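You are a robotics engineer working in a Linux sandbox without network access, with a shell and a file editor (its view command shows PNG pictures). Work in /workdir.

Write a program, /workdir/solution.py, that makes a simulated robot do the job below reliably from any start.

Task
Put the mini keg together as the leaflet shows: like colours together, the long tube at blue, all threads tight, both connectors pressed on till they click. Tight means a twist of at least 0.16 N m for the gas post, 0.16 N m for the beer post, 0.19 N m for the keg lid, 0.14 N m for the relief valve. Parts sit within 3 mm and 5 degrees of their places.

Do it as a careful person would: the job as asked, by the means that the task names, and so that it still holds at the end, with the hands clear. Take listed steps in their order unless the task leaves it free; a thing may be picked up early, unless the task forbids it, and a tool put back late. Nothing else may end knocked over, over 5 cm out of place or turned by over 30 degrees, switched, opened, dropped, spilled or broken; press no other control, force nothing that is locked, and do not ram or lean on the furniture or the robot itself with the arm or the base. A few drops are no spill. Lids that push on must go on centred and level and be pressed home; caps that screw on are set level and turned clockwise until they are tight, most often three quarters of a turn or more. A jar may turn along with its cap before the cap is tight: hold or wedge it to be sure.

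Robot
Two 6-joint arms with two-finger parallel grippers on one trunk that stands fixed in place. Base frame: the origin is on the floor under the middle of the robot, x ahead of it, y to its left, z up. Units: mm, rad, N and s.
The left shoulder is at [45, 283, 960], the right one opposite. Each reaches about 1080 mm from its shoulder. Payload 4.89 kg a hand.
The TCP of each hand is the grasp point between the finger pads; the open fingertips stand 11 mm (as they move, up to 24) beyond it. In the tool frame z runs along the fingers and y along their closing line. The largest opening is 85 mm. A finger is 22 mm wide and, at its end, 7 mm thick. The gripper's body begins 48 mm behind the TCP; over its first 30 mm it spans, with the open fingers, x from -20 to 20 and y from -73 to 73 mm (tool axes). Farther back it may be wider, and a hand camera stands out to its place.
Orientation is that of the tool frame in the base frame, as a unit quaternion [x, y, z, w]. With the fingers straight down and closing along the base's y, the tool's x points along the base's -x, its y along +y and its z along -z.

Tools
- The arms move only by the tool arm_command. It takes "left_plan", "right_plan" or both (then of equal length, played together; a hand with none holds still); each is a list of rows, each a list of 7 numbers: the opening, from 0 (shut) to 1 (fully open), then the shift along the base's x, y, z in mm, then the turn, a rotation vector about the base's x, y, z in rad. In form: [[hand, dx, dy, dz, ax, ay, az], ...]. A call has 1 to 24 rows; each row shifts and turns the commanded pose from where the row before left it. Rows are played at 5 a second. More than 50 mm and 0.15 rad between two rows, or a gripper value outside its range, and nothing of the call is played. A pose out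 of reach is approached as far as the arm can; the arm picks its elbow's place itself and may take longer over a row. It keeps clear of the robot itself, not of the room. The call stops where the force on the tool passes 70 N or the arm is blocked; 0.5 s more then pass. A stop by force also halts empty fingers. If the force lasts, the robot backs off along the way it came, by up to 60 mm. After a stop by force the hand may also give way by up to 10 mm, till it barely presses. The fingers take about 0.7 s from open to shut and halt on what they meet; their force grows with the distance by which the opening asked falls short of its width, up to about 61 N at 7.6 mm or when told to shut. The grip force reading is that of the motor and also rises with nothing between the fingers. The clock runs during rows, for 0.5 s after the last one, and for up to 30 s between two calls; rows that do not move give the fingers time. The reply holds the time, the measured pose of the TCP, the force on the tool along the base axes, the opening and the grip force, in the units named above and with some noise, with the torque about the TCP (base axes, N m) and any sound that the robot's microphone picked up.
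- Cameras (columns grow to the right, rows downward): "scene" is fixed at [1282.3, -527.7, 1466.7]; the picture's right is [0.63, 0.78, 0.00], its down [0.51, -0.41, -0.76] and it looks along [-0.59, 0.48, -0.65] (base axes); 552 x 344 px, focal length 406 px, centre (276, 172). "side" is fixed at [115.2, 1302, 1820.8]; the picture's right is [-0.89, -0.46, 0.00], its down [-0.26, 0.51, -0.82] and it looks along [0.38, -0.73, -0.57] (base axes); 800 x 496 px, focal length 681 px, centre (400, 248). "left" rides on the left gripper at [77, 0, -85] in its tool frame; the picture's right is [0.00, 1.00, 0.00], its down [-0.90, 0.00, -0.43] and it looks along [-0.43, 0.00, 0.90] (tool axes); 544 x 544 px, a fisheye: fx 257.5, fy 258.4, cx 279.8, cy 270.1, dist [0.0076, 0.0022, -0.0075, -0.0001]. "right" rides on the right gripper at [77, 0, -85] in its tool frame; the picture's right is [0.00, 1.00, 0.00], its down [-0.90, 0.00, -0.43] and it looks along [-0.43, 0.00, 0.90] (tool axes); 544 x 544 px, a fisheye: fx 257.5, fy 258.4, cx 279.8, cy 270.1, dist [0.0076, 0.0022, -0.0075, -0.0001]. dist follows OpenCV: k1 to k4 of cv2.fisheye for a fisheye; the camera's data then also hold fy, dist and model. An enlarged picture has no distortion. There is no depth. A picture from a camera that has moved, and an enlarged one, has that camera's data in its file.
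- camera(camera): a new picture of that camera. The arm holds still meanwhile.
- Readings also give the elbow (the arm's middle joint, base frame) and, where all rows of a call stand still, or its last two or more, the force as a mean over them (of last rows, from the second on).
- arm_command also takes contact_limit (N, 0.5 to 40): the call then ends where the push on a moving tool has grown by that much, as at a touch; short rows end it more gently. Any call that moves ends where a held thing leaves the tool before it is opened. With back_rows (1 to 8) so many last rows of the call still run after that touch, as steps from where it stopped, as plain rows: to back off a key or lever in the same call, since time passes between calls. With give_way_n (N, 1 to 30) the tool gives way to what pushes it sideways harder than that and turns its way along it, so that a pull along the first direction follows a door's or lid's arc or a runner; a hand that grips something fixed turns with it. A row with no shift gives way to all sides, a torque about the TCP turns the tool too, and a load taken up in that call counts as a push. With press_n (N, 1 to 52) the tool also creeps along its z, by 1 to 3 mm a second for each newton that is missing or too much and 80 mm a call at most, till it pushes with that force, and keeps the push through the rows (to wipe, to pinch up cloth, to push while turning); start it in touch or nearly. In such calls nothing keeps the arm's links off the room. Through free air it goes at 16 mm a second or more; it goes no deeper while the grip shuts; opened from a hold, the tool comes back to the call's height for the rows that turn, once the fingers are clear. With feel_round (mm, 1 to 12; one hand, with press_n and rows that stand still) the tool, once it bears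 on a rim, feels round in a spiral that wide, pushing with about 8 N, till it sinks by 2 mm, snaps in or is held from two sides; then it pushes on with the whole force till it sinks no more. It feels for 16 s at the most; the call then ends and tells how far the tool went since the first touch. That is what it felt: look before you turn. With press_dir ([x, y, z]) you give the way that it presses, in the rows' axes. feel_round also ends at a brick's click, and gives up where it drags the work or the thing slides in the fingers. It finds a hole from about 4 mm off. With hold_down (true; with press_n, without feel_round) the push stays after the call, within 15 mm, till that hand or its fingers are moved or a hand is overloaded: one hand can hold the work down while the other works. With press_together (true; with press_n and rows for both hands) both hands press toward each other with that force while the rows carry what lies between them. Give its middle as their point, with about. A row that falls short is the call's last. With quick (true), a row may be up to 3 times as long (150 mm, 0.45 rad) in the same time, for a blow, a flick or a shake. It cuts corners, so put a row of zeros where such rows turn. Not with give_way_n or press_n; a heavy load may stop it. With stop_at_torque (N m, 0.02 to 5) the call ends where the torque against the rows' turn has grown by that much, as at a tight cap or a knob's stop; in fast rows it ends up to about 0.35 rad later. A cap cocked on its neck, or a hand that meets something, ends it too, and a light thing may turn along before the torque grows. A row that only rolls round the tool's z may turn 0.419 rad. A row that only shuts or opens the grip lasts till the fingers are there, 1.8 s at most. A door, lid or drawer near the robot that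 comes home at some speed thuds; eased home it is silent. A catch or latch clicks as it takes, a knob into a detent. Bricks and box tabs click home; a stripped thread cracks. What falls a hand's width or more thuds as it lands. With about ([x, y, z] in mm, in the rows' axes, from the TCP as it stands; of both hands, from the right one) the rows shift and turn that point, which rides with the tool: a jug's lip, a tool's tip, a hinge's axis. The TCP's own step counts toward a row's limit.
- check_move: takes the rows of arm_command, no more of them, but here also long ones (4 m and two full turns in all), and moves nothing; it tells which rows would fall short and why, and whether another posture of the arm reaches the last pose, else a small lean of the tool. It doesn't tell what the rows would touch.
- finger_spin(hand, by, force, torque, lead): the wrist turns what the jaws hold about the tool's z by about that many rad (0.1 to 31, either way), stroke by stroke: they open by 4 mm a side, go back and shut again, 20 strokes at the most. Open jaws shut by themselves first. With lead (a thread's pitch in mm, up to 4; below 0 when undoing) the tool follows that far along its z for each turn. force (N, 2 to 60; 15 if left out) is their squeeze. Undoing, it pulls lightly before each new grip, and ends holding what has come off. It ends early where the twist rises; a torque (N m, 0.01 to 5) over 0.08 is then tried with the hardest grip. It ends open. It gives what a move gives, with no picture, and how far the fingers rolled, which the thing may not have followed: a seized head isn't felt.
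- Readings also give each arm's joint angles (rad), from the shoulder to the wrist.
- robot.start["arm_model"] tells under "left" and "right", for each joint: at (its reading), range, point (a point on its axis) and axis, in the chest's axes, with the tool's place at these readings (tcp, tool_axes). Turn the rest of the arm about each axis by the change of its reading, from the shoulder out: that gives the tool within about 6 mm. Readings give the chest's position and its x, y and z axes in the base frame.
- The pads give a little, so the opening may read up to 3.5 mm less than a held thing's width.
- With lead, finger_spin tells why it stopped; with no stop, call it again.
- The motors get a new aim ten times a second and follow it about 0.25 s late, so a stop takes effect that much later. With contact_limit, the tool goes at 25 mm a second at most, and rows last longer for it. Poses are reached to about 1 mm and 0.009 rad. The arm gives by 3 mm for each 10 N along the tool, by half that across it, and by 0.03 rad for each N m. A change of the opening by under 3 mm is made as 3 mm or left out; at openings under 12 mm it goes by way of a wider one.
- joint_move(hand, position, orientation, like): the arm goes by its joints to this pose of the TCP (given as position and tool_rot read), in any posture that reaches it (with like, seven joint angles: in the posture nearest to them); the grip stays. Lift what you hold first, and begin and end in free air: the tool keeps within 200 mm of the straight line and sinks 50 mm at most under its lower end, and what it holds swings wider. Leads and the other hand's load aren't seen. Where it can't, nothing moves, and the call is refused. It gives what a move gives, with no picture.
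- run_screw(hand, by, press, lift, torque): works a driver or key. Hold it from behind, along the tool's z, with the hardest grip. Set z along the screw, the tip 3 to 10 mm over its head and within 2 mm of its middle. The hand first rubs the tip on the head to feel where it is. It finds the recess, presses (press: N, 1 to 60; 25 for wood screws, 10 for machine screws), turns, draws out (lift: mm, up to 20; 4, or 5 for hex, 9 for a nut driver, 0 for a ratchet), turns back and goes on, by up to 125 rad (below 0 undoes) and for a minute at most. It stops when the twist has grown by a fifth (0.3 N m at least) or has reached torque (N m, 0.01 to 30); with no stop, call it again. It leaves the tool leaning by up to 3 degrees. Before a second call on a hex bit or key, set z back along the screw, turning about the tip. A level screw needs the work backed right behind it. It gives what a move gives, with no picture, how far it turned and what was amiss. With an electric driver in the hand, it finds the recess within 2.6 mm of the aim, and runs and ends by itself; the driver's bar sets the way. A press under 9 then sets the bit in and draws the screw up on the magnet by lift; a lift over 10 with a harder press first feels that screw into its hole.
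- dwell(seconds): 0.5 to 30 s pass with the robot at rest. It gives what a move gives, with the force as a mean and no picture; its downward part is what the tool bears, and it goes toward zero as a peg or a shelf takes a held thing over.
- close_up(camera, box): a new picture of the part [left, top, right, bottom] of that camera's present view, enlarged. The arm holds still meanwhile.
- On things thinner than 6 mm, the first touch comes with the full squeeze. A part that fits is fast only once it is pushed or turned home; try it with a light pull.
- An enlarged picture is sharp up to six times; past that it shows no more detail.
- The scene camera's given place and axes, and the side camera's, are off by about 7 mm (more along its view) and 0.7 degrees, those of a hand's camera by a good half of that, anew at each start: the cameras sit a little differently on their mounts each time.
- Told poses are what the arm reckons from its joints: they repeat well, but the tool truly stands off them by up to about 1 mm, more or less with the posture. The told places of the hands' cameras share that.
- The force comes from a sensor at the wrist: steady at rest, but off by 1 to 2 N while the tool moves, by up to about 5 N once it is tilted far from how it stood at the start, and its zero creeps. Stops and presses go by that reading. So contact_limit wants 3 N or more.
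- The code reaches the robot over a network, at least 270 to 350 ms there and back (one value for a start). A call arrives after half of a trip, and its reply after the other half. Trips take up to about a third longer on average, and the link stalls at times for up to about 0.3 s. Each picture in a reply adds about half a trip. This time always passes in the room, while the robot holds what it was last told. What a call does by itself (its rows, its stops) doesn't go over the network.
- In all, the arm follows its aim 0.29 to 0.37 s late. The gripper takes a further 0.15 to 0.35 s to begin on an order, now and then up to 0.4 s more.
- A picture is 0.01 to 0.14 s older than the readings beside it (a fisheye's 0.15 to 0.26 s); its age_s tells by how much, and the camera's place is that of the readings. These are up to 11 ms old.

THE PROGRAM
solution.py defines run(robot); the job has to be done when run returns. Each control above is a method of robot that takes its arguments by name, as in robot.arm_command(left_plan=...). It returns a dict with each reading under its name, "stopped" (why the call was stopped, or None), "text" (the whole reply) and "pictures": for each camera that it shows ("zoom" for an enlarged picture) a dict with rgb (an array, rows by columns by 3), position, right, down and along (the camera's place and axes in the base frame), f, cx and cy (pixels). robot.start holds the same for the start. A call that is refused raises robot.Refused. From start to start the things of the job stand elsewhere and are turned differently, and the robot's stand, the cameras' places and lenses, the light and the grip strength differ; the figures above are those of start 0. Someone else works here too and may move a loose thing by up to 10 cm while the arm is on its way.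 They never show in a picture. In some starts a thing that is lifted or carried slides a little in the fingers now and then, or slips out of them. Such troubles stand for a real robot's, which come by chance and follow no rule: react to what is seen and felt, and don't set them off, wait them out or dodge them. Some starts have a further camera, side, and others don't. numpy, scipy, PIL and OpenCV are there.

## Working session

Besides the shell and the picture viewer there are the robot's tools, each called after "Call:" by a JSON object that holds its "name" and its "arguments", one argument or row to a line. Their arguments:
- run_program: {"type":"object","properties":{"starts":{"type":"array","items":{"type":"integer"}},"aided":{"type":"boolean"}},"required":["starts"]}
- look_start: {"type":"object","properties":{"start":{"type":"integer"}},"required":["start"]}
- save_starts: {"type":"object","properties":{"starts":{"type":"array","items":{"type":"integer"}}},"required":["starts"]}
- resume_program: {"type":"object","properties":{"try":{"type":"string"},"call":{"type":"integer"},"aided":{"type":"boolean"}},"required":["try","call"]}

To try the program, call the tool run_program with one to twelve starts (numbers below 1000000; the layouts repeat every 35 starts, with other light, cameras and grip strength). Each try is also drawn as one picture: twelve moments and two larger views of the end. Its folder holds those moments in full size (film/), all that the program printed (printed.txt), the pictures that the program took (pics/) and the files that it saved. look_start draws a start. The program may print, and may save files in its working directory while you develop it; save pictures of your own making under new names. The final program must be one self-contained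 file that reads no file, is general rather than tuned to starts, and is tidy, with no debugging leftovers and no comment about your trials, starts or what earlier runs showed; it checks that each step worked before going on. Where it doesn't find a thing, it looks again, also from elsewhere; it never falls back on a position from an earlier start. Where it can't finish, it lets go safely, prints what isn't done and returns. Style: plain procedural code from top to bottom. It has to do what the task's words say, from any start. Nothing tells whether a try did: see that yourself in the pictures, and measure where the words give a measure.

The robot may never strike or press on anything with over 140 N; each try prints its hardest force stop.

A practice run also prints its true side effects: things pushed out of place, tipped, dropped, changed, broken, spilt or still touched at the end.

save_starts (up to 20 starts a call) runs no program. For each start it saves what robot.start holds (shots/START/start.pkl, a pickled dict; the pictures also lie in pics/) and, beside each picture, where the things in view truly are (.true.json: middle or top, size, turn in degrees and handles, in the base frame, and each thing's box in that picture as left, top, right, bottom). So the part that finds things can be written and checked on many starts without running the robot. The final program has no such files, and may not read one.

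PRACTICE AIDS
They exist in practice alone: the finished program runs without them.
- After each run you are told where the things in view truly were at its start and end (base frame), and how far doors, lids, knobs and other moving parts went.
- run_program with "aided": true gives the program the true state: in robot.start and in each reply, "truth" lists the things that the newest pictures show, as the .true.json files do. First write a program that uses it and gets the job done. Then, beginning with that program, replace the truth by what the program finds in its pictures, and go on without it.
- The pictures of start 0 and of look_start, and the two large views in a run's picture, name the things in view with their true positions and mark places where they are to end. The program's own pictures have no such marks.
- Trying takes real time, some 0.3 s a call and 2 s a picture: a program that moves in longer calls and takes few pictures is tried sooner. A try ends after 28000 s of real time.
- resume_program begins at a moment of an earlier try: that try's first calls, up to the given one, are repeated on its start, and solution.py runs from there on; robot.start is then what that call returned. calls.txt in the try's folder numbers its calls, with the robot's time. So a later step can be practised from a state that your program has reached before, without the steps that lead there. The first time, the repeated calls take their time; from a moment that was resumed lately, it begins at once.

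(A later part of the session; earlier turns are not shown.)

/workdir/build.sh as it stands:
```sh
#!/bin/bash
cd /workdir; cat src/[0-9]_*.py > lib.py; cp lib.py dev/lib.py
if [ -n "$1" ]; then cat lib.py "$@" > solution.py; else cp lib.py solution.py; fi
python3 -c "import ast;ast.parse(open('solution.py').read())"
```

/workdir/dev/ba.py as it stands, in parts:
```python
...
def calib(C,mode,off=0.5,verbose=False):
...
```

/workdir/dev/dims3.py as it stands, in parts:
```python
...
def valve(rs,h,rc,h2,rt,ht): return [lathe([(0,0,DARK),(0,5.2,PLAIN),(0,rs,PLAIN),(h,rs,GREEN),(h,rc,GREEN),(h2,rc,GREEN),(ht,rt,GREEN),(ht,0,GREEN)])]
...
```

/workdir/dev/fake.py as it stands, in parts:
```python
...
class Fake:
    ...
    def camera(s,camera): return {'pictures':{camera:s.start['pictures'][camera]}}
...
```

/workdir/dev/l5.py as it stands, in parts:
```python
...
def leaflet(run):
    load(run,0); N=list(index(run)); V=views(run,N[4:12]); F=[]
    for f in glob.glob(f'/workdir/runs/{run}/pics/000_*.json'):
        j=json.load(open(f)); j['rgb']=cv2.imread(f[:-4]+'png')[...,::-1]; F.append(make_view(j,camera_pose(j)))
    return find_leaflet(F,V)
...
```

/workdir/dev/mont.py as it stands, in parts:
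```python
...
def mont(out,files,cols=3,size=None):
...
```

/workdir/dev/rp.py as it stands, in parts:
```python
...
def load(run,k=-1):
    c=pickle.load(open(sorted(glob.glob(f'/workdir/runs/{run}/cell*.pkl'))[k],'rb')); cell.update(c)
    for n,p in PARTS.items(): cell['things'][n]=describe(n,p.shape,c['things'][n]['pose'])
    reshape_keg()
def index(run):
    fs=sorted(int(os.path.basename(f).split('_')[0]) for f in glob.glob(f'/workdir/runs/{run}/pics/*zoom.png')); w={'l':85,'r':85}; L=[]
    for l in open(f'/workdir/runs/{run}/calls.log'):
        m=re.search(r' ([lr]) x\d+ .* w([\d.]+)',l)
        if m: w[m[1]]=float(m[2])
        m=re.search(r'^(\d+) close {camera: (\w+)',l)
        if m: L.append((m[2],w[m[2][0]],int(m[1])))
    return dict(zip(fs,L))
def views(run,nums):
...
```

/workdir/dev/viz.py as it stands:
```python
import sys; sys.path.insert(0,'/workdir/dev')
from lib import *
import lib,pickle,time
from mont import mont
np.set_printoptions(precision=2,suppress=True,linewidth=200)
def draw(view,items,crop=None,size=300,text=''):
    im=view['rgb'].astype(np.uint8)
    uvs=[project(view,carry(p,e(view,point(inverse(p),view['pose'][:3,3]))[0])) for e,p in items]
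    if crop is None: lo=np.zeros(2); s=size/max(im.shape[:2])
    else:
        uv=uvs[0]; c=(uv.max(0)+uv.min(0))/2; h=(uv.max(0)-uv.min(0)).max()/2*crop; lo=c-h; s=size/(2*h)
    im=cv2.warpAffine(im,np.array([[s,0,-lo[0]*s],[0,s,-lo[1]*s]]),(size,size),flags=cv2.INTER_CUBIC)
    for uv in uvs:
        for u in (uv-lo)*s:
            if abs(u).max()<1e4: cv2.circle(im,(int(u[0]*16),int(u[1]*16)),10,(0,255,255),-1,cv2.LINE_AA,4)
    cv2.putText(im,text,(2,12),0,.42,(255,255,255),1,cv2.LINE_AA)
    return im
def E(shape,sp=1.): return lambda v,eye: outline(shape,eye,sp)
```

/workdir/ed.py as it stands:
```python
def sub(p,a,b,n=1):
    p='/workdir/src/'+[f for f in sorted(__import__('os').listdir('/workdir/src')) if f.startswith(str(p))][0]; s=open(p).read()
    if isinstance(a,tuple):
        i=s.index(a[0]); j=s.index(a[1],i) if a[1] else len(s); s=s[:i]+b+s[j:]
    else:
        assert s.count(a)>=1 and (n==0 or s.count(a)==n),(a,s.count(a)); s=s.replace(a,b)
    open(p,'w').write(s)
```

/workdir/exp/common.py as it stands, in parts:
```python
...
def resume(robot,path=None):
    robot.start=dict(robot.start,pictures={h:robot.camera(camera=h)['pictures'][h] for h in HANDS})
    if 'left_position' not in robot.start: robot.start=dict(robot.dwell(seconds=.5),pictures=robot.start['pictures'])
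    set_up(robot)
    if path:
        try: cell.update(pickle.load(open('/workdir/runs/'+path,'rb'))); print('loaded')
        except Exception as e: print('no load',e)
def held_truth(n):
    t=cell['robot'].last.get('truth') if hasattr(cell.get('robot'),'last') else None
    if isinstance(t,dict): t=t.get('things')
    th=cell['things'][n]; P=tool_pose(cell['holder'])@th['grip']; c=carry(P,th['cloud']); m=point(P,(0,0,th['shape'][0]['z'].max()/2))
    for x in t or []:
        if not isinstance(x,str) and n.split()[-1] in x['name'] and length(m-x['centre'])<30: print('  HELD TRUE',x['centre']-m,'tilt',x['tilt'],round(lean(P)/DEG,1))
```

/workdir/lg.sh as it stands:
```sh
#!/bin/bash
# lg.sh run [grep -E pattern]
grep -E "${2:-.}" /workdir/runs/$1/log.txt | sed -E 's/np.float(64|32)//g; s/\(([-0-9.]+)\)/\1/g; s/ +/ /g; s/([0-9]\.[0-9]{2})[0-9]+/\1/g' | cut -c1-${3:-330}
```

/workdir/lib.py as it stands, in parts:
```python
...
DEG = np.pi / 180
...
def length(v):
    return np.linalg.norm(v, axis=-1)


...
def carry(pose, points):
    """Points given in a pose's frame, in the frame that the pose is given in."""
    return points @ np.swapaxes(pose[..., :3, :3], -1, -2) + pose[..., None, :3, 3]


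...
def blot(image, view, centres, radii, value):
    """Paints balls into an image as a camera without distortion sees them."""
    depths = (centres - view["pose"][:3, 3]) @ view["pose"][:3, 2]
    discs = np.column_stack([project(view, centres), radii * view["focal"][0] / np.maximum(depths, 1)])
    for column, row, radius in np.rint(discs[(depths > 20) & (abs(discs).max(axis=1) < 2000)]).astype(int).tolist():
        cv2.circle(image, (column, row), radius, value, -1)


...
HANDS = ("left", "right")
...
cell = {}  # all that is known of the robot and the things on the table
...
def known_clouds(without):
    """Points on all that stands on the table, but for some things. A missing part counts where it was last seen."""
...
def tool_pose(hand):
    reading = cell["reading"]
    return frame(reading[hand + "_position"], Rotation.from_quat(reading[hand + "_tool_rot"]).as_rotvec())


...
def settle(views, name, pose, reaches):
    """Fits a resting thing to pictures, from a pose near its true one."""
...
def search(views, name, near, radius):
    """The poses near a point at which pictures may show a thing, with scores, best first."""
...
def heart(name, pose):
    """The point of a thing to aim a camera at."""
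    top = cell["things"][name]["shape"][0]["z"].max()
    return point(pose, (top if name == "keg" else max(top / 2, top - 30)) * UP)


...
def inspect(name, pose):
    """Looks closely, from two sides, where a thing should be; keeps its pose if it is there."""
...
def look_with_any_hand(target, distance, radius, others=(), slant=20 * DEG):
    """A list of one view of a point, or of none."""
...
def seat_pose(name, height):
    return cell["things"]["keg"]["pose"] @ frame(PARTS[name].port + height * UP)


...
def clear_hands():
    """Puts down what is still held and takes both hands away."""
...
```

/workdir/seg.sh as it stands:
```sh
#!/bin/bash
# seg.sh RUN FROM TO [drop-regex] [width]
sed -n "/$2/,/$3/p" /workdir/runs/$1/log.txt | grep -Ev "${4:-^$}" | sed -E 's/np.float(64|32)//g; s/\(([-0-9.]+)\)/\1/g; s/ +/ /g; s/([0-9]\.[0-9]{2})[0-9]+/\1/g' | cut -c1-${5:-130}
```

View /workdir/pics/m.png

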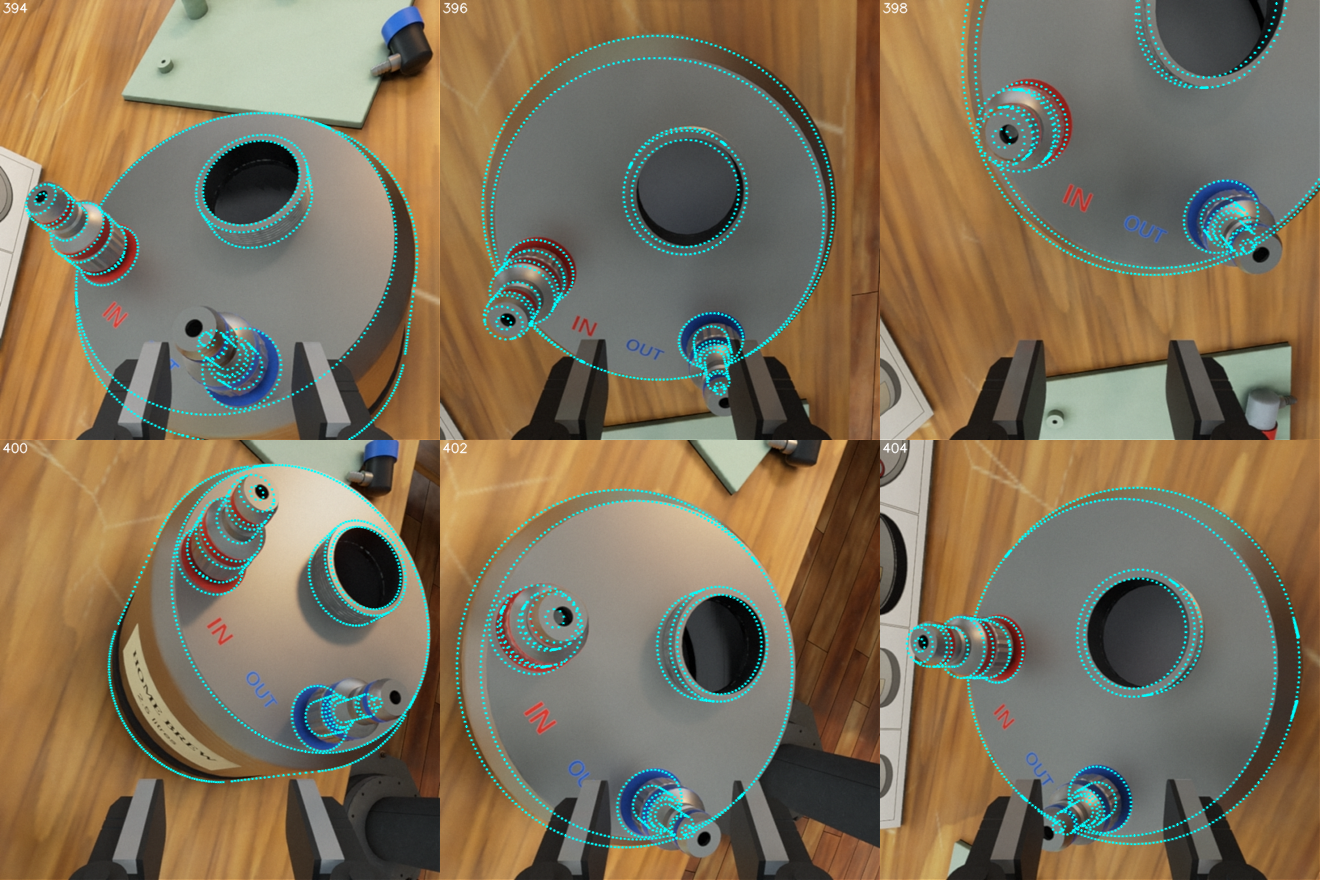

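```bash
cd /workdir && cat > dev/m1.py <<'E'
# margins of the acceptance thresholds over runs
import glob,re,collections,sys,numpy as np
D=collections.defaultdict(list); F={"gas connector":.75,"lid":.8}
for f in sorted(glob.glob('/workdir/runs/0*_start*/log.txt')):
    r=f.split('/')[3]
    if int(r[:3])<32 or int(r[:3]) in(33,34,35): continue
    s=r.split('start')[1]
    for l in open(f):
        m=re.match(r'\s+inspect (.+?) \[(?:np.float\d+\()?([\d.]+).*?\] ([\d.]+)',l)
        if m: D['inspect(.38) '+m[1].replace('gas pop','pop').replace('beer pop','pop')].append(((float(m[2])+float(m[3]))/F.get(m[1],1),s))
        m=re.match(r'\s+still there (.+?) ([\d.]+) ([\d.]+)',l)
        if m and float(m[3])>=.2: D['still(.15)'].append((float(m[2])/F.get(m[1],1),s+m[1][:1]+m[1].split()[-1][:3]))
        m=re.match(r'\s+in hand (.+?) ([\d.]+) ([\d.]+)',l)
        if m: D['hand(.12)'].append((max(float(m[2]),float(m[3]))/F.get(m[1],1),s+m[1][:1]+m[1].split()[-1][:3]))
        m=re.match(r'\s+keg ([\d.]+)',l)
        if m: D['sight keg(.15)'].append((float(m[1]),s))
        m=re.match(r'\s+KEG LOST ([\d.]+)',l)
        if m: D['seat keg(.2)'].append((float(m[1]),s))
        m=re.match(r'\s+calibrated \w+ ([\d.]+)',l)
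        if m: D['calib(.33)'].append((float(m[1]),s))
        m=re.match(r'\s+leaflet ([\d.]+)',l)
        if m: D['leaflet(.18)'].append((float(m[1]),s))
        m=re.match(r'\s+on seat (.+?) ([\d.]+) \[.*?\] ([\d.]+)',l)
        if m: D['seat keg(.2)'].append((float(m[2]),s)); D['seat(.185) '+(m[1] if 'conn' in m[1] else m[1].split()[-1])].append((float(m[3])/F.get(m[1],1),s))
for k in sorted(D):
    v=sorted(D[k]); print(k,len(v),'med %.2f |'%np.median([x for x,_ in v]),' '.join('%.2f:%s'%x for x in v[:11]).replace('0.','.'))
E
python3 dev/m1.py
```

```text
calib(.33) 96 med 0.44 | .37:100 .38:110 .38:130 .39:102 .39:103 .39:117 .39:138 .41:109 .41:110 .41:118 .41:120
hand(.12) 1301 med 0.40 | .16:42stub .17:42stub .18:31bcon .19:145bcon .19:145bcon .20:109bcon .21:110stub .21:119gpos .21:146bcon .21:147bcon .21:31gcon
inspect(.38) beer connector 128 med 0.63 | .47:104 .47:147 .48:136 .48:37 .49:142 .51:147 .52:100 .52:125 .52:31 .52:63 .53:34
inspect(.38) beer post 139 med 0.80 | .61:141 .66:100 .66:107 .66:107 .67:102 .68:67 .68:37 .69:107 .69:112 .69:138 .69:34
inspect(.38) gas connector 134 med 0.67 | .40:63 .41:58 .45:105 .45:58 .45:63 .47:63 .48:42 .48:63 .48:63 .48:63 .48:63
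inspect(.38) gas post 132 med 0.76 | .41:31 .43:52 .49:136 .50:52 .53:136 .56:116 .57:101 .58:31 .60:105 .60:31 .61:116
inspect(.38) keg 138 med 0.64 | .18:52 .19:52 .19:52 .19:52 .20:52 .21:52 .22:52 .22:52 .22:52 .23:52 .23:52
inspect(.38) lid 131 med 0.61 | .30:114 .31:114 .33:114 .33:114 .33:52 .35:114 .36:52 .37:114 .38:52 .41:52 .44:117
inspect(.38) long tube 153 med 0.53 | .18:58 .19:58 .20:58 .22:58 .23:58 .23:58 .24:58 .25:103 .25:58 .26:58 .27:58
inspect(.38) poppet 333 med 0.59 | .19:58 .19:58 .20:100 .20:125 .20:128 .21:112 .21:58 .23:58 .24:46 .24:58 .25:42
inspect(.38) short tube 152 med 0.63 | .16:134 .17:130 .18:52 .20:52 .21:134 .21:52 .22:52 .23:52 .23:134 .25:50 .26:52
inspect(.38) valve 137 med 0.94 | .37:145 .57:145 .59:107 .62:140 .65:52 .69:104 .69:147 .73:121 .73:121 .75:140 .75:147
leaflet(.18) 12 med 0.34 | .28:146 .29:137 .31:138 .31:143 .31:144 .34:136 .34:147 .35:140 .35:145 .36:139 .36:142
seat keg(.2) 1145 med 0.35 | .16:52 .16:52 .17:143 .17:52 .18:34 .18:52 .20:52 .20:52 .20:52 .20:52 .21:138
seat(.185) beer connector 156 med 0.30 | .23:141 .24:102 .24:116 .25:120 .25:127 .25:133 .25:141 .26:117 .26:121 .26:123 .26:128
seat(.185) gas connector 160 med 0.31 | .24:67 .25:115 .25:115 .25:117 .25:117 .25:141 .25:31 .25:63 .27:102 .27:102 .27:104
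seat(.185) lid 106 med 0.31 | .22:103 .22:120 .24:113 .24:141 .25:102 .25:127 .25:127 .25:138 .25:31 .25:34 .26:101
seat(.185) poppet 266 med 0.38 | .11:141 .12:139 .24:113 .28:110 .28:138 .31:118 .31:138 .32:100 .32:103 .33:103 .33:114
seat(.185) post 221 med 0.42 | .07:31 .08:50 .30:42 .31:118 .32:113 .32:120 .32:126 .34:67 .35:112 .35:120 .35:138
seat(.185) tube 120 med 0.33 | .12:50 .14:56 .22:117 .23:115 .24:138 .25:63 .26:102 .26:118 .26:138 .26:31 .27:103
seat(.185) valve 108 med 0.54 | .04:140 .04:145 .40:138 .44:109 .46:138 .46:67 .47:142 .48:110 .48:133 .48:141 .48:141
sight keg(.15) 949 med 0.33 | .04:107 .15:106 .15:52 .17:106 .18:135 .19:118 .19:34 .20:31 .20:52 .21:124 .21:131
still(.15) 713 med 0.40 | .01:106vval .01:107vval .02:128bpop .03:104vval .10:121gpos .20:141bcon .22:106bcon .22:108bcon .23:109bcon .24:109vval .25:106bpos
```

```bash
cd /workdir && for r in runs/03[2-9]_start* runs/040_start*; do grep -H "inspect keg" $r/log.txt; done | sed 's/np.float[0-9]*(\([0-9.]*\))/\1/g; s/runs.//; s/.log.txt: *inspect keg//' | awk '{s=$0; match(s,/\[[0-9.]+/); a=substr(s,RSTART+1,RLENGTH-1); match(s,/\] [0-9.]+/); b=substr(s,RSTART+2,RLENGTH-2); if (a+b<0.5) print a+b, s}' | sort -n | awk 'NR%3==1 || $1>0.3' | tr -s ' ' | cut -c1-100; for s in 139 140 141 145; do echo == $s; ./lg.sh 040_start$s 'NOT SEEN|DROPPED|FAILED|ASKEW|LOST|SLIPPED|SHOVE|PINCH|ROOM' 100 | tr '\n' ';'; done
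```

```text
0.18 032_start52 [0.08, 0.06, 0.04] 0.1 [748.36 -27.03 879.04] 1.4
0.19 032_start52 [0.08, 0.03, 0.03] 0.11 [799.31 15.18 879.02] 1.0
0.22 032_start52 [0.08, 0.06, 0.05] 0.14 [685.02 46.09 882.82] 5.1
0.23 032_start52 [0.1, 0.06, 0.04] 0.13 [750.54 -17.02 880.97] 2.9
0.32 040_start145 [0.15, 0.07, 0.02] 0.17 [778.77 95.67 880.22] 2.7
0.33 040_start143 [0.12, 0.02, 0.02] 0.21 [743.73 17.68 879.73] 1.8
0.33 040_start143 [0.13, 0.01, 0.01] 0.2 [743.54 17.86 879.76] 1.8
0.34 040_start143 [0.14, 0.02, 0.02] 0.2 [744.19 17.11 879.97] 2.0
0.35 040_start143 [0.13, 0.06, 0.01] 0.22 [743.68 17.13 880.16] 2.6
0.36 032_start52 [0.15, 0.1, 0.07] 0.21 [800.9 21.3 882.09] 4.0
0.36 040_start143 [0.15, 0.02, 0.02] 0.21 [744.31 18.07 879.11] 1.3
0.38 032_start52 [0.13, 0.07, 0.04] 0.25 [802.43 23.26 883.72] 5.5
0.39 032_start67 [0.21, 0.05, 0.03] 0.18 [828.44 -13.75 879.9 ] 1.9
0.4 040_start143 [0.14, 0.04, 0.03] 0.26 [743.91 18.35 879.36] 1.6
0.41 034_start86 [0.18, 0.02, 0.01] 0.23 [753.27 -61.18 880.17] 2.0
0.42 034_start86 [0.18, 0.01, 0.01] 0.24 [753.26 -61.19 880.24] 2.1
0.43 034_start70 [0.18, 0.02, 0.01] 0.25 [767.48 41.49 879.39] 1.6
0.44 033_start70 [0.18, 0.02, 0.01] 0.26 [767.64 40.47 879.46] 1.6
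0.44 033_start70 [0.19, 0.02, 0.01] 0.25 [767.41 40.65 879.28] 1.5
0.44 033_start86 [0.21, 0.01, 0.01] 0.23 [749.35 -61.34 880. ] 1.8
0.45 033_start70 [0.19, 0.02, 0.01] 0.26 [767.63 40.42 879.42] 1.5
0.45 034_start70 [0.19, 0.02, 0.01] 0.26 [767.43 41.29 879.38] 1.6
0.45 034_start70 [0.19, 0.02, 0.01] 0.26 [767.56 41.28 879.49] 1.6
0.46 034_start77 [0.14, 0.03, 0.02] 0.32 [781.94 35.07 879.37] 1.5
0.47 034_start86 [0.2, 0.02, 0.01] 0.27 [753.34 -61.31 879.99] 1.9
0.47 037_start117 [0.21, 0.02, 0.02] 0.26 [817.52 57.3 879.79] 1.9
0.48 033_start70 [0.22, 0.02, 0.01] 0.26 [768.22 40.83 879.63] 1.8
0.49 032_start46 [0.23, 0.06, 0.05] 0.26 [839.41 -40.54 880.38] 2.6
== 139
 SLIPPED; NOT SEEN gas poppet;== 140
 SLIPPED; NOT SEEN valve;== 141
 ASKEW beer post; NOT SEEN beer poppet;== 145
 SET FAILED; SET FAILED; DROPPED; TAKE FAILED; DROPPED; SET FAILED; SET FAILED; DROPPED; SLIPPED; SET FAILED; SET FAILED; DROPPED; SLIPPED; NOT SEEN valve;
```

```bash
cd /workdir && for s in 139 140 141 145; do echo == $s; ./lg.sh 040_start$s . 150 | grep -B7 -A3 'NOT SEEN'; done
```

```text
== 139
 SLIPPED
 in hand gas poppet 0.23 0.31 [-2.87 -0.47 4.66] [ 0.3 -0. 0.38] -0.0
 setting 1.3 54.71
 in hand gas poppet 0.31 0.31 [ 0.37 -0.12 0.18] [ 0.21 -0.01 0.3 ] -0.0
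 keg 0.37 [ 1.01 -0.46 -0.09]
 lowered gas poppet True 8.7 [-0.68 -0.2 12.4 ] 0.2
 on seat gas poppet 0.39 [-0.82 0.15 0.02] 0.12 [-2.35 1.79 14.63] 8.6 -49.6
 NOT SEEN gas poppet
gas poppet 194 434.1
 inspect gas poppet [0.22, 0.0] 0.4 [ 819.56 -147.9 885.16] 0.4
 plan right -90 9.4 0.6 False
== 140
 SLIPPED
 in hand valve 0.49 0.67 [-0.25 -0.23 3.54] [-0.25 2.15 -0.38] 2.2
 setting 0.9 42.76
 in hand valve 0.46 0.6 [-0.12 -0.39 -0.73] [ 0.47 -0.41 0.45] 0.3
 keg 0.25 [-0.19 -1.79 -0.08]
 lowered valve True 23.0 [ 0.31 0.26 27.93] 0.2
 on seat valve 0.34 [-0.22 0.08 -0.71] 0.04 [-0.39 -1.8 30.81] 14.3 -109.9
 NOT SEEN valve
valve 530 1396.2
 inspect valve [0.23] 0.39 [780.12 27.84 893.88] 0.9
 plan left 120 16 1.3 False
== 141
 ASKEW beer post
beer post 300 664.4
 plan right 30 27.4 0.7 True
 still there beer post 0.44 0.83 [ 0.3 0.14 -0.04]
 gripped beer post 26.8 [-0.5, -0.4, 0.7] [-0.08 -0.25 0.01]
 in hand beer post 0.35 0.35 [ 0.13 -0. 0.09] [-0.19 -0. -0.11] 0.0
 on seat beer poppet 0.29 [-1.15 0.15 1.06] 0.11 [ 2.27 0.88 17.97] 28.2 0.1
 NOT SEEN beer poppet
beer poppet 320 729.8
 inspect beer poppet [0.09, 0.01, 0.0] 0.34 [798.34 81.2 884.82] -0.0
 plan left -90 9.4 0.7 False
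== 145
 SLIPPED
 in hand valve 0.37 0.58 [ 0.42 -0.46 7.23] [ 0.54 11.33 0.7 ] 11.3
 setting 0.9 43.43
 in hand valve 0.55 0.53 [0.53 0.02 0.25] [0.08 0.44 0.08] -2.0
 keg 0.36 [-0.71 0.22 -0.04]
 lowered valve True 23.0 [-0.08 0.11 27.47] 0.1
 on seat valve 0.36 [ 0.47 -0.09 -0.13] 0.04 [-2.55 -1.13 30.71] 9.6 159.3
 NOT SEEN valve
valve 567 1415.5
 inspect valve [0.11] 0.26 [819.45 -10.25 754.87] 0.2
 inspect valve [0.11] 0.46 [817.81 -14.91 754.86] 0.1
```

```bash
cd /workdir; cat > dev/m2.py <<'E'
# outcome of setting a part, by whether it had slid
import glob,re,collections,numpy as np
R=collections.defaultdict(list)
for f in sorted(glob.glob('/workdir/runs/0*_start*/log.txt')):
    r=f.split('/')[3]
    if int(r[:3])<32 or int(r[:3]) in(33,34,35): continue
    for b in re.split(r'\n(?=[a-z][a-z ]+ \d+ [\d.]+\n)',open(f).read())[1:]:
        n=re.match(r'([a-z ]+) (\d+)',b); name=n[1]; L=re.findall(r'lowered %s (\w+) ([-\d.]+) \[(.*?)\]'%name,b)
        if not L: continue
        after=b[b.rindex('lowered '+name):].split('\n')[1:4]; bad=[a.split()[0] for a in after if re.search('(NOT SEEN|ASKEW) '+name,a)]
        sl=re.findall(r'SLIPPED\n(?:  tip.*\n)?  in hand .*? \[(.*?)\] \[(.*?)\]',b); t=re.findall(r'setting [\d.]+ ([-\d.]+)',b)
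        h=float(L[-1][2].split()[2])
        if (sl or bad) and 'tube' not in name: print(r[9:],n[2],name,'tilt',int(float(t[-1])),[(np.array(a.split(),float)[[0,2]].round(1).tolist(),round(float(c.split()[1]))) for a,c in sl],len(L),h,bad)
        else: R[name].append(h)
for k,v in R.items(): print(k,len(v),np.percentile(v,[0,10,50,90,100]).round(1))
E
python3 dev/m2.py; ./seg.sh 040_start140 516 529 xxxx 210
```

```text
31 557 gas connector tilt 45 [([2.3, -2.1], 9)] 1 35.67 []
42 672 valve tilt 0 [([-1.5, 2.9], 0)] 1 24.34 []
52 551 gas poppet tilt 79 [([-4.4, -4.3], 0)] 1 9.43 []
115 469 lid tilt 0 [([0.7, 3.5], 1)] 1 7.05 []
119 387 lid tilt 0 [([0.8, 4.4], 0)] 1 6.84 []
124 413 valve tilt 24 [([-3.6, -2.2], -16)] 1 27.95 []
139 163 gas poppet tilt 54 [([-2.9, 4.7], 0)] 1 12.4 ['NOT']
140 501 valve tilt 42 [([-0.2, 3.5], 2)] 1 27.93 ['NOT']
141 266 beer post tilt 45 [] 1 6.77 ['ASKEW']
145 341 beer post tilt 62 [([2.5, 3.1], -1)] 1 7.58 []
145 535 valve tilt 43 [([0.4, 7.2], 11)] 1 27.47 ['NOT']
short tube 62 [-3.  -0.6  0.8  1.6 14.1]
long tube 69 [-96.8 -96.  -92.8  14.4  15.2]
gas poppet 57 [10.7 11.5 12.1 12.7 13.8]
beer poppet 59 [10.9 11.3 12.1 12.9 13.8]
gas post 56 [ 7.5  9.6 10.8 11.4 11.9]
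beer post 54 [6.1 6.5 7.3 8.3 9.8]
lid 51 [6.6 6.9 7.4 8.5 9.5]
valve 52 [25.1 25.5 26.  27.  30.3]
beer connector 52 [36.  36.3 37.4 38.  39.2]
gas connector 52 [35.9 36.5 37.3 38.2 41. ]
```

```bash
cd /workdir && awk '$1>=506 && $1<=527' runs/040_start140/calls.log | cut -c1-200; cd dev; cat > k2.py <<'E'
from rp import *
ims=[]
for run,lo,hi in (('040_start140',510,523),('040_start145',544,557),('040_start139',172,186)):
    load(run); I=index(run); N=[n for n in I if lo<I[n][2]<hi]; print([(n,I[n][2]) for n in N])
    ims+=[draw(v,[],None,330,run[-3:]+' '+str(I[v['n']][2])) for v in views(run,N[-5:-1])]
os.remove('/workdir/pics/m.png'); mont('/workdir/pics/m.png',ims,4)
E
export OMP_NUM_THREADS=1 OPENBLAS_NUM_THREADS=1; python3 k2.py
```

```text
506 1349.7 arm_c r x3 o35.2 [0. 0. 0.] [0. 0. 0.] -> p[728.3 -185.6 853.1] f[1.23 0.04 -0.04] t[0.01 0.17 -0.07] w35.6 j0.28
507 1353.0 arm_c r x11 o35.2 [-79.6 -20.9 -46. ] [ 0.17 -1.14 -0.31] -> p[648.3 -205.9 807.4] f[-0.03 0.47 1.48] t[-0.04 0.1 -0.06] w35.6 j0.70
508 close {camera: right box: [214 210 344 340]}
509 1356.5 arm_c {contact_limit: 8} r x9 o35.2 [ 25.4 -15.2 -28.6] [ 0. -0. -0.] -> p[674.0 -221.6 778.2] f[-0.1 0.1 1.2] t[0.07 0.11 0.01] w35.6 j0.66
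510 1357.9 arm_c {contact_limit: 10} r x2 o35.2 [ 2.4 -1.2 -2.6] [0. 0. 0.] -> p[676.4 -222.8 775.9] f[-0.6 0.3 1.2] t[0.01 0.03 0.02] w35.6 j0.65
511 1360.6 arm_c r x3 o16.2 [0. 0. 0.] [0. 0. 0.] -> p[676.4 -222.8 775.9] f[-0.6 0.31 1.05] t[0.0 0.04 0.02] w24.8 j0.65
512 1363.2 arm_c r x8 o16.2 [ 0. 0. 50.] [0. 0. 0.] -> p[676.7 -222.9 825.7] f[-0.21 0.28 0.36] t[-0.03 0.04 -0.02] w24.8 j0.65
513 close {camera: right box: [199 235 361 397]}
514 1370.0 arm_c r x24 o16.2 [ 60.9 261.8 155.9] [ 1.08 1.16 -0.42] -> p[736.2 39.8 981.4] f[-0.5 1.1 -0.8] t[-0.02 -0.04 0.04] w24.8 j1.32
515 1371.6 arm_c r x3 o16.2 [ 0. 0. -13.4] [0. 0. 0.] -> p[736.2 39.7 968.1] f[-0.67 0.75 -0.81] t[0.01 -0.03 -0.04] w24.8 j1.32
516 close {camera: right box: [200 234 358 392]}
517 1374.0 arm_c r x4 o16.2 [41.6 17.2 -0.2] [-0. 0. -0.] -> p[777.9 56.9 967.9] f[-0.77 0.76 -0.91] t[0.03 -0.08 -0.07] w24.8 j1.33
518 close {camera: right box: [200 234 358 392]}
519 1376.5 arm_c r x3 o16.2 [-20.8 -8.8 -0.4] [ 0.01 -0.01 -0. ] -> p[757.6 48.4 967.3] f[-1.0 1.0 -1.4] t[0.04 -0.06 -0.09] w24.8 j1.32
520 1378.7 arm_c {contact_limit: 5} r x6 o16.2 [ 0. 0. -18.] [0. 0. 0.] -> p[757.3 48.4 950.0] f[-0.74 0.69 -0.76] t[0.02 -0.07 -0.04] w24.8 j1.32
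521 close {camera: right box: [211 252 346 387]}
522 close {camera: right box: [176 248 403 476]}
523 1381.7 arm_c {contact_limit: 10} r x2 o16.2 [-0.5 -2.1 -4.5] [0. 0. 0.] -> p[757.2 46.3 945.0] f[-0.7 0.7 -0.8] t[0.01 -0.08 -0.06] w24.8 j1.31
524 1384.3 arm_c {contact_limit: 4} r x9 o16.2 [ 0. 0. -10.5] [0. 0. 0.] -> p[757.2 46.6 939.4] f[-1.3 0.8 0.5] t[0.04 -0.1 -0.09] w24.8 j1.31 stopped in row 9 (right hand): the force on the tool chan
525 1386.2 arm_c r x3 o35.2 [0. 0. 0.] [0. 0. 0.] -> p[757.2 46.6 939.4] f[-1.18 0.73 -0.4] t[0.03 -0.13 -0.09] w35.3 j1.31
526 1388.3 arm_c r x5 o35.2 [ 11.9 -28.3 32.9] [ 0. -0. -0.] -> p[768.5 17.7 972.3] f[-0.6 1.2 -0.8] t[-0.01 -0.03 -0.01] w35.3 j1.26
527 1391.7 arm_c r x11 o35.2 [-57.2 15.6 32.7] [-0.5 -0.96 0.31] -> p[711.3 32.6 1004.3] f[-0.23 0.29 0.01] t[-0.03 -0.04 -0.01] w35.3 j1.08
[(567, 513), (570, 516), (572, 518), (575, 521), (576, 522)]
[(607, 550), (610, 553), (612, 555)]
[(210, 175), (214, 178), (216, 180), (219, 183), (220, 184)]
```

View /workdir/pics/m.png

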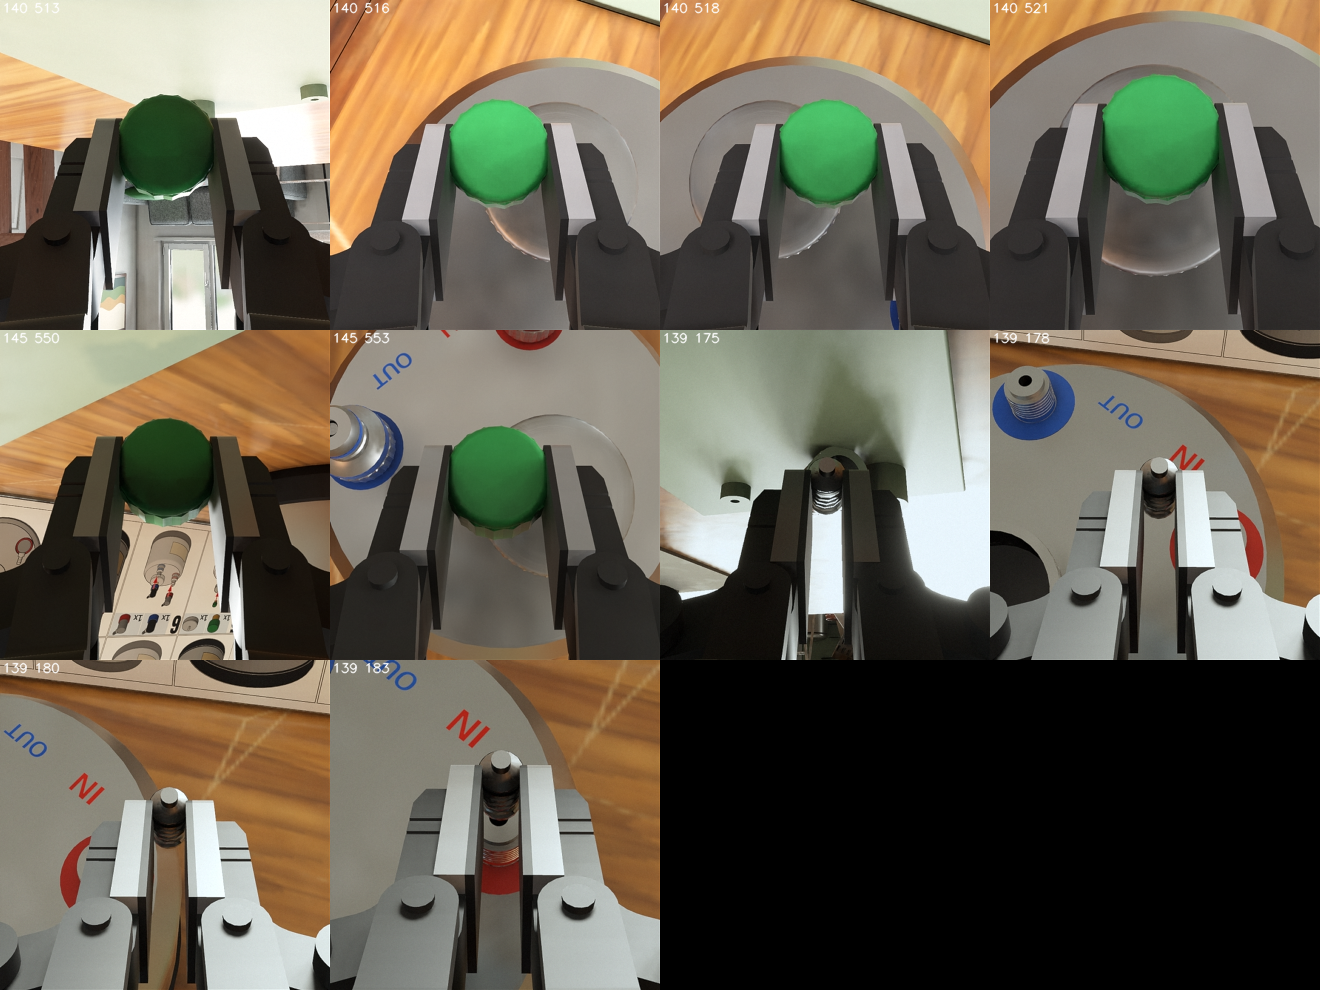

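```bash
cd /workdir && python3 - <<'E'
from ed import sub
sub(4,'    for cloud in known_clouds([name])[1:]:\n        blot(unknown','    for cloud in known_clouds(cell["things"] if name == "keg" else [name])[1:]:\n        blot(unknown')
sub(4,'''            if found[0][0] + match > 0.38 * thing["clarity"]:
''','''            if found[0][0] + match > (0.28 if name == "keg" and unmoved(thing, pose) else 0.38) * thing["clarity"]:
''')
sub(4,'def inspect(name, pose):','''def unmoved(thing, pose):
    return thing["last seen"] is not None and length(carry(pose - thing["last seen"], thing["cloud"])).max() < 6


def inspect(name, pose):''')
sub(7,'''    for _ in range(3):
        thing["pose"] = keg["pose"] @ trials[-1]''','''    for enough in (0.2, 0.16, 0.12):
        thing["pose"] = keg["pose"] @ trials[-1]''')
sub(7,'        if keg_match > 0.2:\n','        if keg_match > enough:\n')
sub(6,'''    """Sees how a part sits in the jaws, also after a slide or a swing; tells whether it is there."""''',
'''    """Sees how a part sits in the jaws, also after a slide or a swing; tells whether it can be set on its seat so.

    A slide is measured too roughly for the shallow seats of poppet and valve.
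    """''')
sub(6,'''    if slipped[0] > (1.2 if name == "long tube" else 1.35) * match:
''','''    has_slid = slipped[0] > (1.2 if name == "long tube" else 1.35) * match
    if has_slid:
''')
sub(6,'''    held_truth(name)  # DEBUG
    return True''','''    held_truth(name)  # DEBUG
    return not (has_slid and thing["kind"] in ("poppet", "valve"))''')
E
./build.sh exp/common.py; cd dev; cat > k3.py <<'E'
from rp import *
run='040_start143'; load(run); I=index(run); inv={I[n][2]:n for n in I}; K=cell['things']['keg']['pose']; cell['things']['beer post']['pose']=seat_pose('beer post',6.5)
for a,b in ((312,314),(320,322),(346,348),(350,352),(354,356)):
    V=views(run,[inv[a],inv[b]]); f=search(V,'keg',heart('keg',K),110); p,m=settle(V,'keg',f[0][1],(1.5,.7)); print(a,[round(float(s),2) for s,_ in f[:3]],round(m,2),length(carry(p-K,cell['things']['keg']['cloud'])).max().round(1),unmoved(cell['things']['keg'],p))
E
export OMP_NUM_THREADS=1 OPENBLAS_NUM_THREADS=1; python3 k3.py; cd ..; cat src/8_fasten.py
```

```text
312 [0.16, 0.03, 0.02] 0.21 3.5 True
320 [0.16, 0.02, 0.02] 0.17 2.8 True
346 [0.17, 0.04, 0.01] 0.18 2.9 True
350 [0.15, 0.04, 0.03] 0.24 3.0 True
354 [0.15, 0.03, 0.03] 0.21 2.7 True


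# ---------------------------------------------------------------- fastening

# A threaded part's width, the height of the fingertips on it, its lead, and the twist in N m that counts as tight.
THREADS = {"post": (27.4, 3.5, 1.5, 0.16), "lid": (57.8, 5, 2.0, 0.19), "valve": (25.2, 12, 1.25, 0.14)}


def reach_from_above(name, opening, tips, yaws, turn=0.0):
    """Brings a hand straight down round a part on its seat, till the fingertips are so far over the part's lower end.

    Of the yaws, it takes the one that leaves the wrist most room for a turn. Gives the hand, or None.
    """
    thing, part = cell["things"][name], PARTS[name]
    height = thing["pose"][2, 3] - seat_pose(name, 0)[2, 3]
    top = thing["shape"][0]["z"].max()
    tools = seat_pose(name, height + top + 10 + fingertip(opening)) @ about(2, yaws) @ DOWNWARD
    middle = frame(tools[0, :3, 3]) @ DOWNWARD
    hand = min(HANDS, key=lambda side: strain(side, middle) + 1e-4 * length(middle[:3, 3] - tool_pose(side)[:3, 3]))
    rolls = abs(posture(hand, np.stack([tools, tools @ about(2, -turn)]))[0][..., 3])
    cell["opening"][hand] = opening
    if not travel(hand, tools[np.argmin(np.maximum(rolls[0] + 0.2, rolls[1]))], rest=2):
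        return None
    if not sight_keg(hand, part.port + (height + top / 2) * UP, keg_with(name, thing["pose"])):
        return None
    steer(hand, fingertip(opening) * UP, seat_pose(name, height + top + 6)[:3, 3])
    sinking = fingertip(max(opening - 14, 0)) - fingertip(opening)
    if nudge(hand, (tips + sinking - top - 6) * UP, speed=4, contact_limit=6):
        back_off(hand)
        return None
    return hand


def push_home(name):
    """Pushes a tube that sticks in its port down with the shut fingers."""
    hand = reach_from_above(name, 0, cell["things"][name]["shape"][0]["z"].max() + 3, circle(12))
    if hand:
        nudge(hand, -40 * UP, speed=2, contact_limit=5)
        play(hand, np.zeros((10, 6)), press_n=25)
        back_off(hand)


def twist(hand):
    """The torque, in N m, with which something resists a clockwise turn of the tool."""
    return cell["reading"][hand + "_wrist_torque"][2]


def screw_down(name, loose):
    """Tightens a part, after running it down its thread if it is loose; tells whether the twist was reached.

    While it tightens, the hand also presses the keg onto the table, so that it cannot turn along.
    """
    width, tips, lead, tight = THREADS[cell["things"][name]["kind"]]
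    hand = reach_from_above(name, width + 14, tips, circle(12))
    if hand is None:
        return False
    if loose:
        cell["reading"] = cell["robot"].finger_spin(hand=hand, by=25, lead=lead)
        cell["aim"][hand] = tool_pose(hand)
        tell(cell["robot"], name)  # DEBUG
    tool = tool_pose(hand)
    move(hand, tool @ about(2, -1 - posture(hand, tool)[0][3]), rest=2)
    idle, degrees, rising = twist(hand), 1, False
    set_jaws(hand, width - 12)
    play(hand, np.zeros((8, 6)), press_n=12, hold_down=True)
    for count in range(50):
        steps = [np.append(np.zeros(3), -DEG * UP)] * degrees + [np.zeros(6)] * 2
        stopped = play(hand, steps, **({"stop_at_torque": 1.5 * tight} if degrees > 1 else {}))
        reached = twist(hand) - idle
        enough = reached > 1.7 * tight
        if (enough and degrees == 0) or posture(hand, tool_pose(hand))[0][3] > 2.7:
            break
        if stopped:
            play(hand, np.zeros((8, 6)), press_n=12, hold_down=True)
        rising = rising or stopped or reached > tight
        degrees = 0 if enough else 1 if rising or count < 2 else 8
    print("  twist", name, round(reached, 2), count)  # DEBUG
    cell["aim"][hand] = tool_pose(hand)
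    back_off(hand)
    return reached > 1.4 * tight


def press_on(name, yaw, forces=(15, 28, 38, 45, 52)):
    """Turns a connector's barb to where the leaflet shows it and presses it ever harder; tells whether it clicked."""
    hand = reach_from_above(name, 39, 15.5, yaw + np.array([-0.5, 0.5]) * np.pi, -yaw)
    if hand is None:
        return False
    set_jaws(hand, 13)
    tool = tool_pose(hand)
    turned = frame(tool[:3, 3], -yaw * UP) @ frame(-tool[:3, 3]) @ tool
    move(hand, turned, rest=1)
    cell["things"][name]["pose"] = tool_pose(hand) @ inverse(tool) @ cell["things"][name]["pose"]
    clicked = False
    for force in forces:
        if clicked or length(turn_between(tool_pose(hand), turned)) > 2.5 * DEG:
            break
        play(hand, np.zeros((12, 6)), press_n=force)
        clicked = heard("snap") or heard("click")
        print("  pressed", force, clicked)  # DEBUG
    back_off(hand)
    return clicked
```

```bash
cd /workdir && ls runs/040_start141/cell*.pkl | tail -1; cat > exp/r6.py <<'E'

def main(robot):
    resume(robot,'040_start141/'+sorted(f for f in __import__('os').listdir('/workdir/runs/040_start141') if f.startswith('cell'))[-1])
    cell['aim']={h:tool_pose(h) for h in HANDS}
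    def say(tag):
        t=robot.last.get('truth'); t=t.get('things') if isinstance(t,dict) else t
        print(tag,[(x['centre'],x['tilt']) for x in t or [] if not isinstance(x,str) and x['name']=='poppet'])
    robot.camera(camera='scene'); say('scene'); V=[]
    for slant in (0,20,40,40,50,50):
        V+=look_with_any_hand(seat_pose('gas poppet',26)[:3,3],200,55,V[-2:],slant=slant*DEG); say(slant)
        robot.camera(camera=V[-1]['hand']); say('full')
    clear_hands()
def choose(r): return main
E
./build.sh exp/common.py exp/r6.py
```

```text
runs/040_start141/cell0716.pkl
```

Call:
{"name": "resume_program", "arguments": {
  "try": "040_start141",
  "call": 727,
  "aided": true
}}

```text
start 141: the program ran to its end; ended at 1928 s after 25 calls; force stops 0; side effects: none; picture: runs/041_start141/film.png
truly, at the start (base frame, mm): mini keg middle [776.0, 6.0, 817.0], turned 78.0 degrees; short dip tube middle [920.0, 316.0, 761.0], turned 98.0 degrees; poppet middle [699.0, 418.0, 755.0], turned -10.0 degrees; long dip tube middle [909.0, -322.0, 819.0], turned -88.0 degrees; poppet middle [833.0, -230.0, 754.0], turned 67.0 degrees; gas post middle [842.0, 305.0, 763.0], turned -142.0 degrees; gas connector middle [659.0, 239.0, 758.0], turned -113.0 degrees; beer post middle [757.0, -167.0, 753.0], turned 67.0 degrees; beer connector middle [797.0, -346.0, 760.0], turned 65.0 degrees; keg lid middle [716.0, 370.0, 764.0], turned 89.0 degrees; relief valve middle [773.0, -281.0, 762.0], turned 43.0 degrees; beer fitting board middle [818.0, -285.0, 762.0], turned -88.0 degrees
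truly, at the end (base frame, mm): mini keg middle [777.0, 7.0, 817.0], turned 77.0 degrees; short dip tube middle [801.0, -46.0, 875.0], turned -139.0 degrees; long dip tube middle [823.0, 43.0, 826.0], turned -22.0 degrees; poppet middle [823.0, 44.0, 906.0], turned 36.0 degrees; gas post middle [802.0, -46.0, 904.0], turned 86.0 degrees; gas connector middle [792.0, -44.0, 925.0], turned 76.0 degrees; beer post middle [822.0, 43.0, 904.0], turned 172.0 degrees; beer connector middle [812.0, 46.0, 925.0], turned 76.0 degrees; keg lid middle [750.0, 13.0, 896.0], turned 58.0 degrees; relief valve middle [750.0, 13.0, 914.0], turned 59.0 degrees; kitchen scale tare button middle [365.0, -664.0, 839.0], slid to -0.0 (shut 0.0, open 2.0); kitchen scale middle [420.0, -750.0, 829.0], turned 180.0 degrees; sponge middle [660.0, -690.0, 836.0], turned 0.0 degrees
truly, parts that move: kitchen scale tare button slides from 0 (shut) to 2 (open) mm: -0 at the start, -0 to -0 on the way, -0 at the end
```

```bash
cd /workdir && ./build.sh exp/common.py; cat runs/041_start141/log.txt | cut -c1-150; ./lg.sh 040_start141 . 130 | grep -A9 '^gas pop\|^gas post'
```

```text
loaded
scene [([823.0, 44.0, 906.0], 0)]
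0 [([823.0, 44.0, 906.0], 0)]
full [([823.0, 44.0, 906.0], 0)]
20 [([823.0, 44.0, 906.0], 0)]
full [([823.0, 44.0, 906.0], 0)]
40 [([823.0, 44.0, 906.0], 0)]
full [([823.0, 44.0, 906.0], 0)]
40 [([823.0, 44.0, 906.0], 0)]
full [([823.0, 44.0, 906.0], 0)]
50 [([823.0, 44.0, 906.0], 0)]
full [([823.0, 44.0, 906.0], 0)]
50 [([823.0, 44.0, 906.0], 0)]
full [([823.0, 44.0, 906.0], 0)]
gas poppet 145 328.9
 inspect gas poppet [0.23, 0.01, 0.0] 0.38 [698.47 418.3 754.93] 0.4
 plan left 15 9.4 0.7 True
 still there gas poppet 0.43 1.0 [-0.16 0.12 -0.21]
 gripped gas poppet 9.2 [-0.5, 1.4, -0.5] [ 0.28 -0.09 0.49]
 in hand gas poppet 0.42 0.43 [ 0.04 -0.21 0.05] [-0.24 0. -0.06] 0.0
 setting 1.0 14.72
 in hand gas poppet 0.43 0.43 [ 0.1 -0.1 0.09] [-0.28 0.02 -0.07] 0.0
 keg 0.33 [-0.74 0.17 0. ]
 lowered gas poppet True 8.7 [ 0.24 0.38 10.73] 0.1
--
gas post 228 498.9
 inspect gas post [0.32] 0.37 [840.88 304.54 762.96] 0.2
 plan left 45 17 0.8 True
 still there gas post 0.27 1.0 [ 0.3 -0.67 0.17]
 gripped gas post 16.8 [-0.7, -2.8, 1.2] [ 0.54 -0.39 -0.51]
 in hand gas post 0.31 0.3 [0.24 0.04 0.2 ] [-0.09 -0.11 -0.09] -0.4
 setting 1.3 44.98
 in hand gas post 0.29 0.3 [ 0.09 -0.12 0.14] [0.32 0.81 0.32] 1.5
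 keg 0.25 [-0.69 -1.04 0.01]
 lowered gas post False 11.2 [ 0.4 -0.77 11.41] 0.1
```

```bash
cd /workdir; ls runs/040_start141/cell*.pkl | xargs -n1 basename | tr '\n' ' '; ./lg.sh 040_start141 '^lid|^valve|^gas conn' 60; python3 - <<'E'
import json,glob
f=sorted(glob.glob('/workdir/shots/*/pics/*scene*.true.json'))[0]; j=json.load(open(f))
print({k:(v if k!='things' else '...') for k,v in j.items()} if isinstance(j,dict) else [t for t in j if isinstance(t,str)])
E
```

```text
cell0079.pkl cell0110.pkl cell0145.pkl cell0175.pkl cell0224.pkl cell0262.pkl cell0377.pkl cell0410.pkl cell0487.pkl cell0516.pkl cell0548.pkl cell0580.pkl cell0615.pkl cell0646.pkl cell0662.pkl cell0700.pkl cell0716.pkl lid 487 1232.3
valve 548 1415.8
gas connector 615 1614.4
{'time_s': 0.0, 'things': '...'}
```

```bash
cd /workdir && sed -i "s|resume(robot,'040_start141/'+sorted.*|resume(robot,'040_start141/cell0487.pkl')|; s|for slant in (0,20,40,40,50,50)|for slant in (0,0,30)|; s|x\['name'\]=='poppet'\])|x['name']=='poppet'],[x['name'] for x in t if not isinstance(x,str)])|" exp/r6.py && ./build.sh exp/common.py exp/r6.py && tail -12 solution.py | cut -c1-120
```

```text
def main(robot):
    resume(robot,'040_start141/cell0487.pkl')
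    cell['aim']={h:tool_pose(h) for h in HANDS}
    def say(tag):
        t=robot.last.get('truth'); t=t.get('things') if isinstance(t,dict) else t
        print(tag,[(x['centre'],x['tilt']) for x in t or [] if not isinstance(x,str) and x['name']=='poppet'],[x['name']
    robot.camera(camera='scene'); say('scene'); V=[]
    for slant in (0,0,30):
        V+=look_with_any_hand(seat_pose('gas poppet',26)[:3,3],200,55,V[-2:],slant=slant*DEG); say(slant)
        robot.camera(camera=V[-1]['hand']); say('full')
    clear_hands()
def choose(r): return main
```

Call:
{"name": "resume_program", "arguments": {
  "try": "040_start141",
  "call": 487,
  "aided": true
}}

```text
start 141: the program ran to its end; ended at 1254 s after 14 calls; force stops 0; side effects: none; picture: runs/042_start141/film.png
truly, at the start (base frame, mm): mini keg middle [776.0, 6.0, 817.0], turned 78.0 degrees; short dip tube middle [920.0, 316.0, 761.0], turned 98.0 degrees; poppet middle [699.0, 418.0, 755.0], turned -10.0 degrees; long dip tube middle [909.0, -322.0, 819.0], turned -88.0 degrees; poppet middle [833.0, -230.0, 754.0], turned 67.0 degrees; gas post middle [842.0, 305.0, 763.0], turned -142.0 degrees; gas connector middle [659.0, 239.0, 758.0], turned -113.0 degrees; beer post middle [757.0, -167.0, 753.0], turned 67.0 degrees; beer connector middle [797.0, -346.0, 760.0], turned 65.0 degrees; keg lid middle [716.0, 370.0, 764.0], turned 89.0 degrees; relief valve middle [773.0, -281.0, 762.0], turned 43.0 degrees; beer fitting board middle [818.0, -285.0, 762.0], turned -88.0 degrees
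truly, at the end (base frame, mm): mini keg middle [777.0, 7.0, 817.0], turned 77.0 degrees; short dip tube middle [802.0, -46.0, 875.0], turned -138.0 degrees; poppet middle [802.0, -46.0, 906.0], turned -7.0 degrees; long dip tube middle [823.0, 44.0, 826.0], turned -21.0 degrees; poppet middle [823.0, 44.0, 906.0], turned 36.0 degrees; gas post middle [802.0, -46.0, 904.0], turned 87.0 degrees; gas connector middle [659.0, 239.0, 758.0], turned -113.0 degrees; beer post middle [823.0, 44.0, 904.0], turned 172.0 degrees; beer connector middle [797.0, -346.0, 760.0], turned 65.0 degrees; keg lid middle [716.0, 370.0, 764.0], turned 89.0 degrees; relief valve middle [773.0, -281.0, 762.0], turned 43.0 degrees; kitchen scale tare button middle [365.0, -664.0, 839.0], slid to -0.0 (shut 0.0, open 2.0); kitchen scale middle [420.0, -750.0, 829.0], turned 180.0 degrees; sponge middle [660.0, -690.0, 836.0], turned 0.0 degrees
truly, parts that move: kitchen scale tare button slides from 0 (shut) to 2 (open) mm: -0 at the start, -0 to -0 on the way, -0 at the end
```

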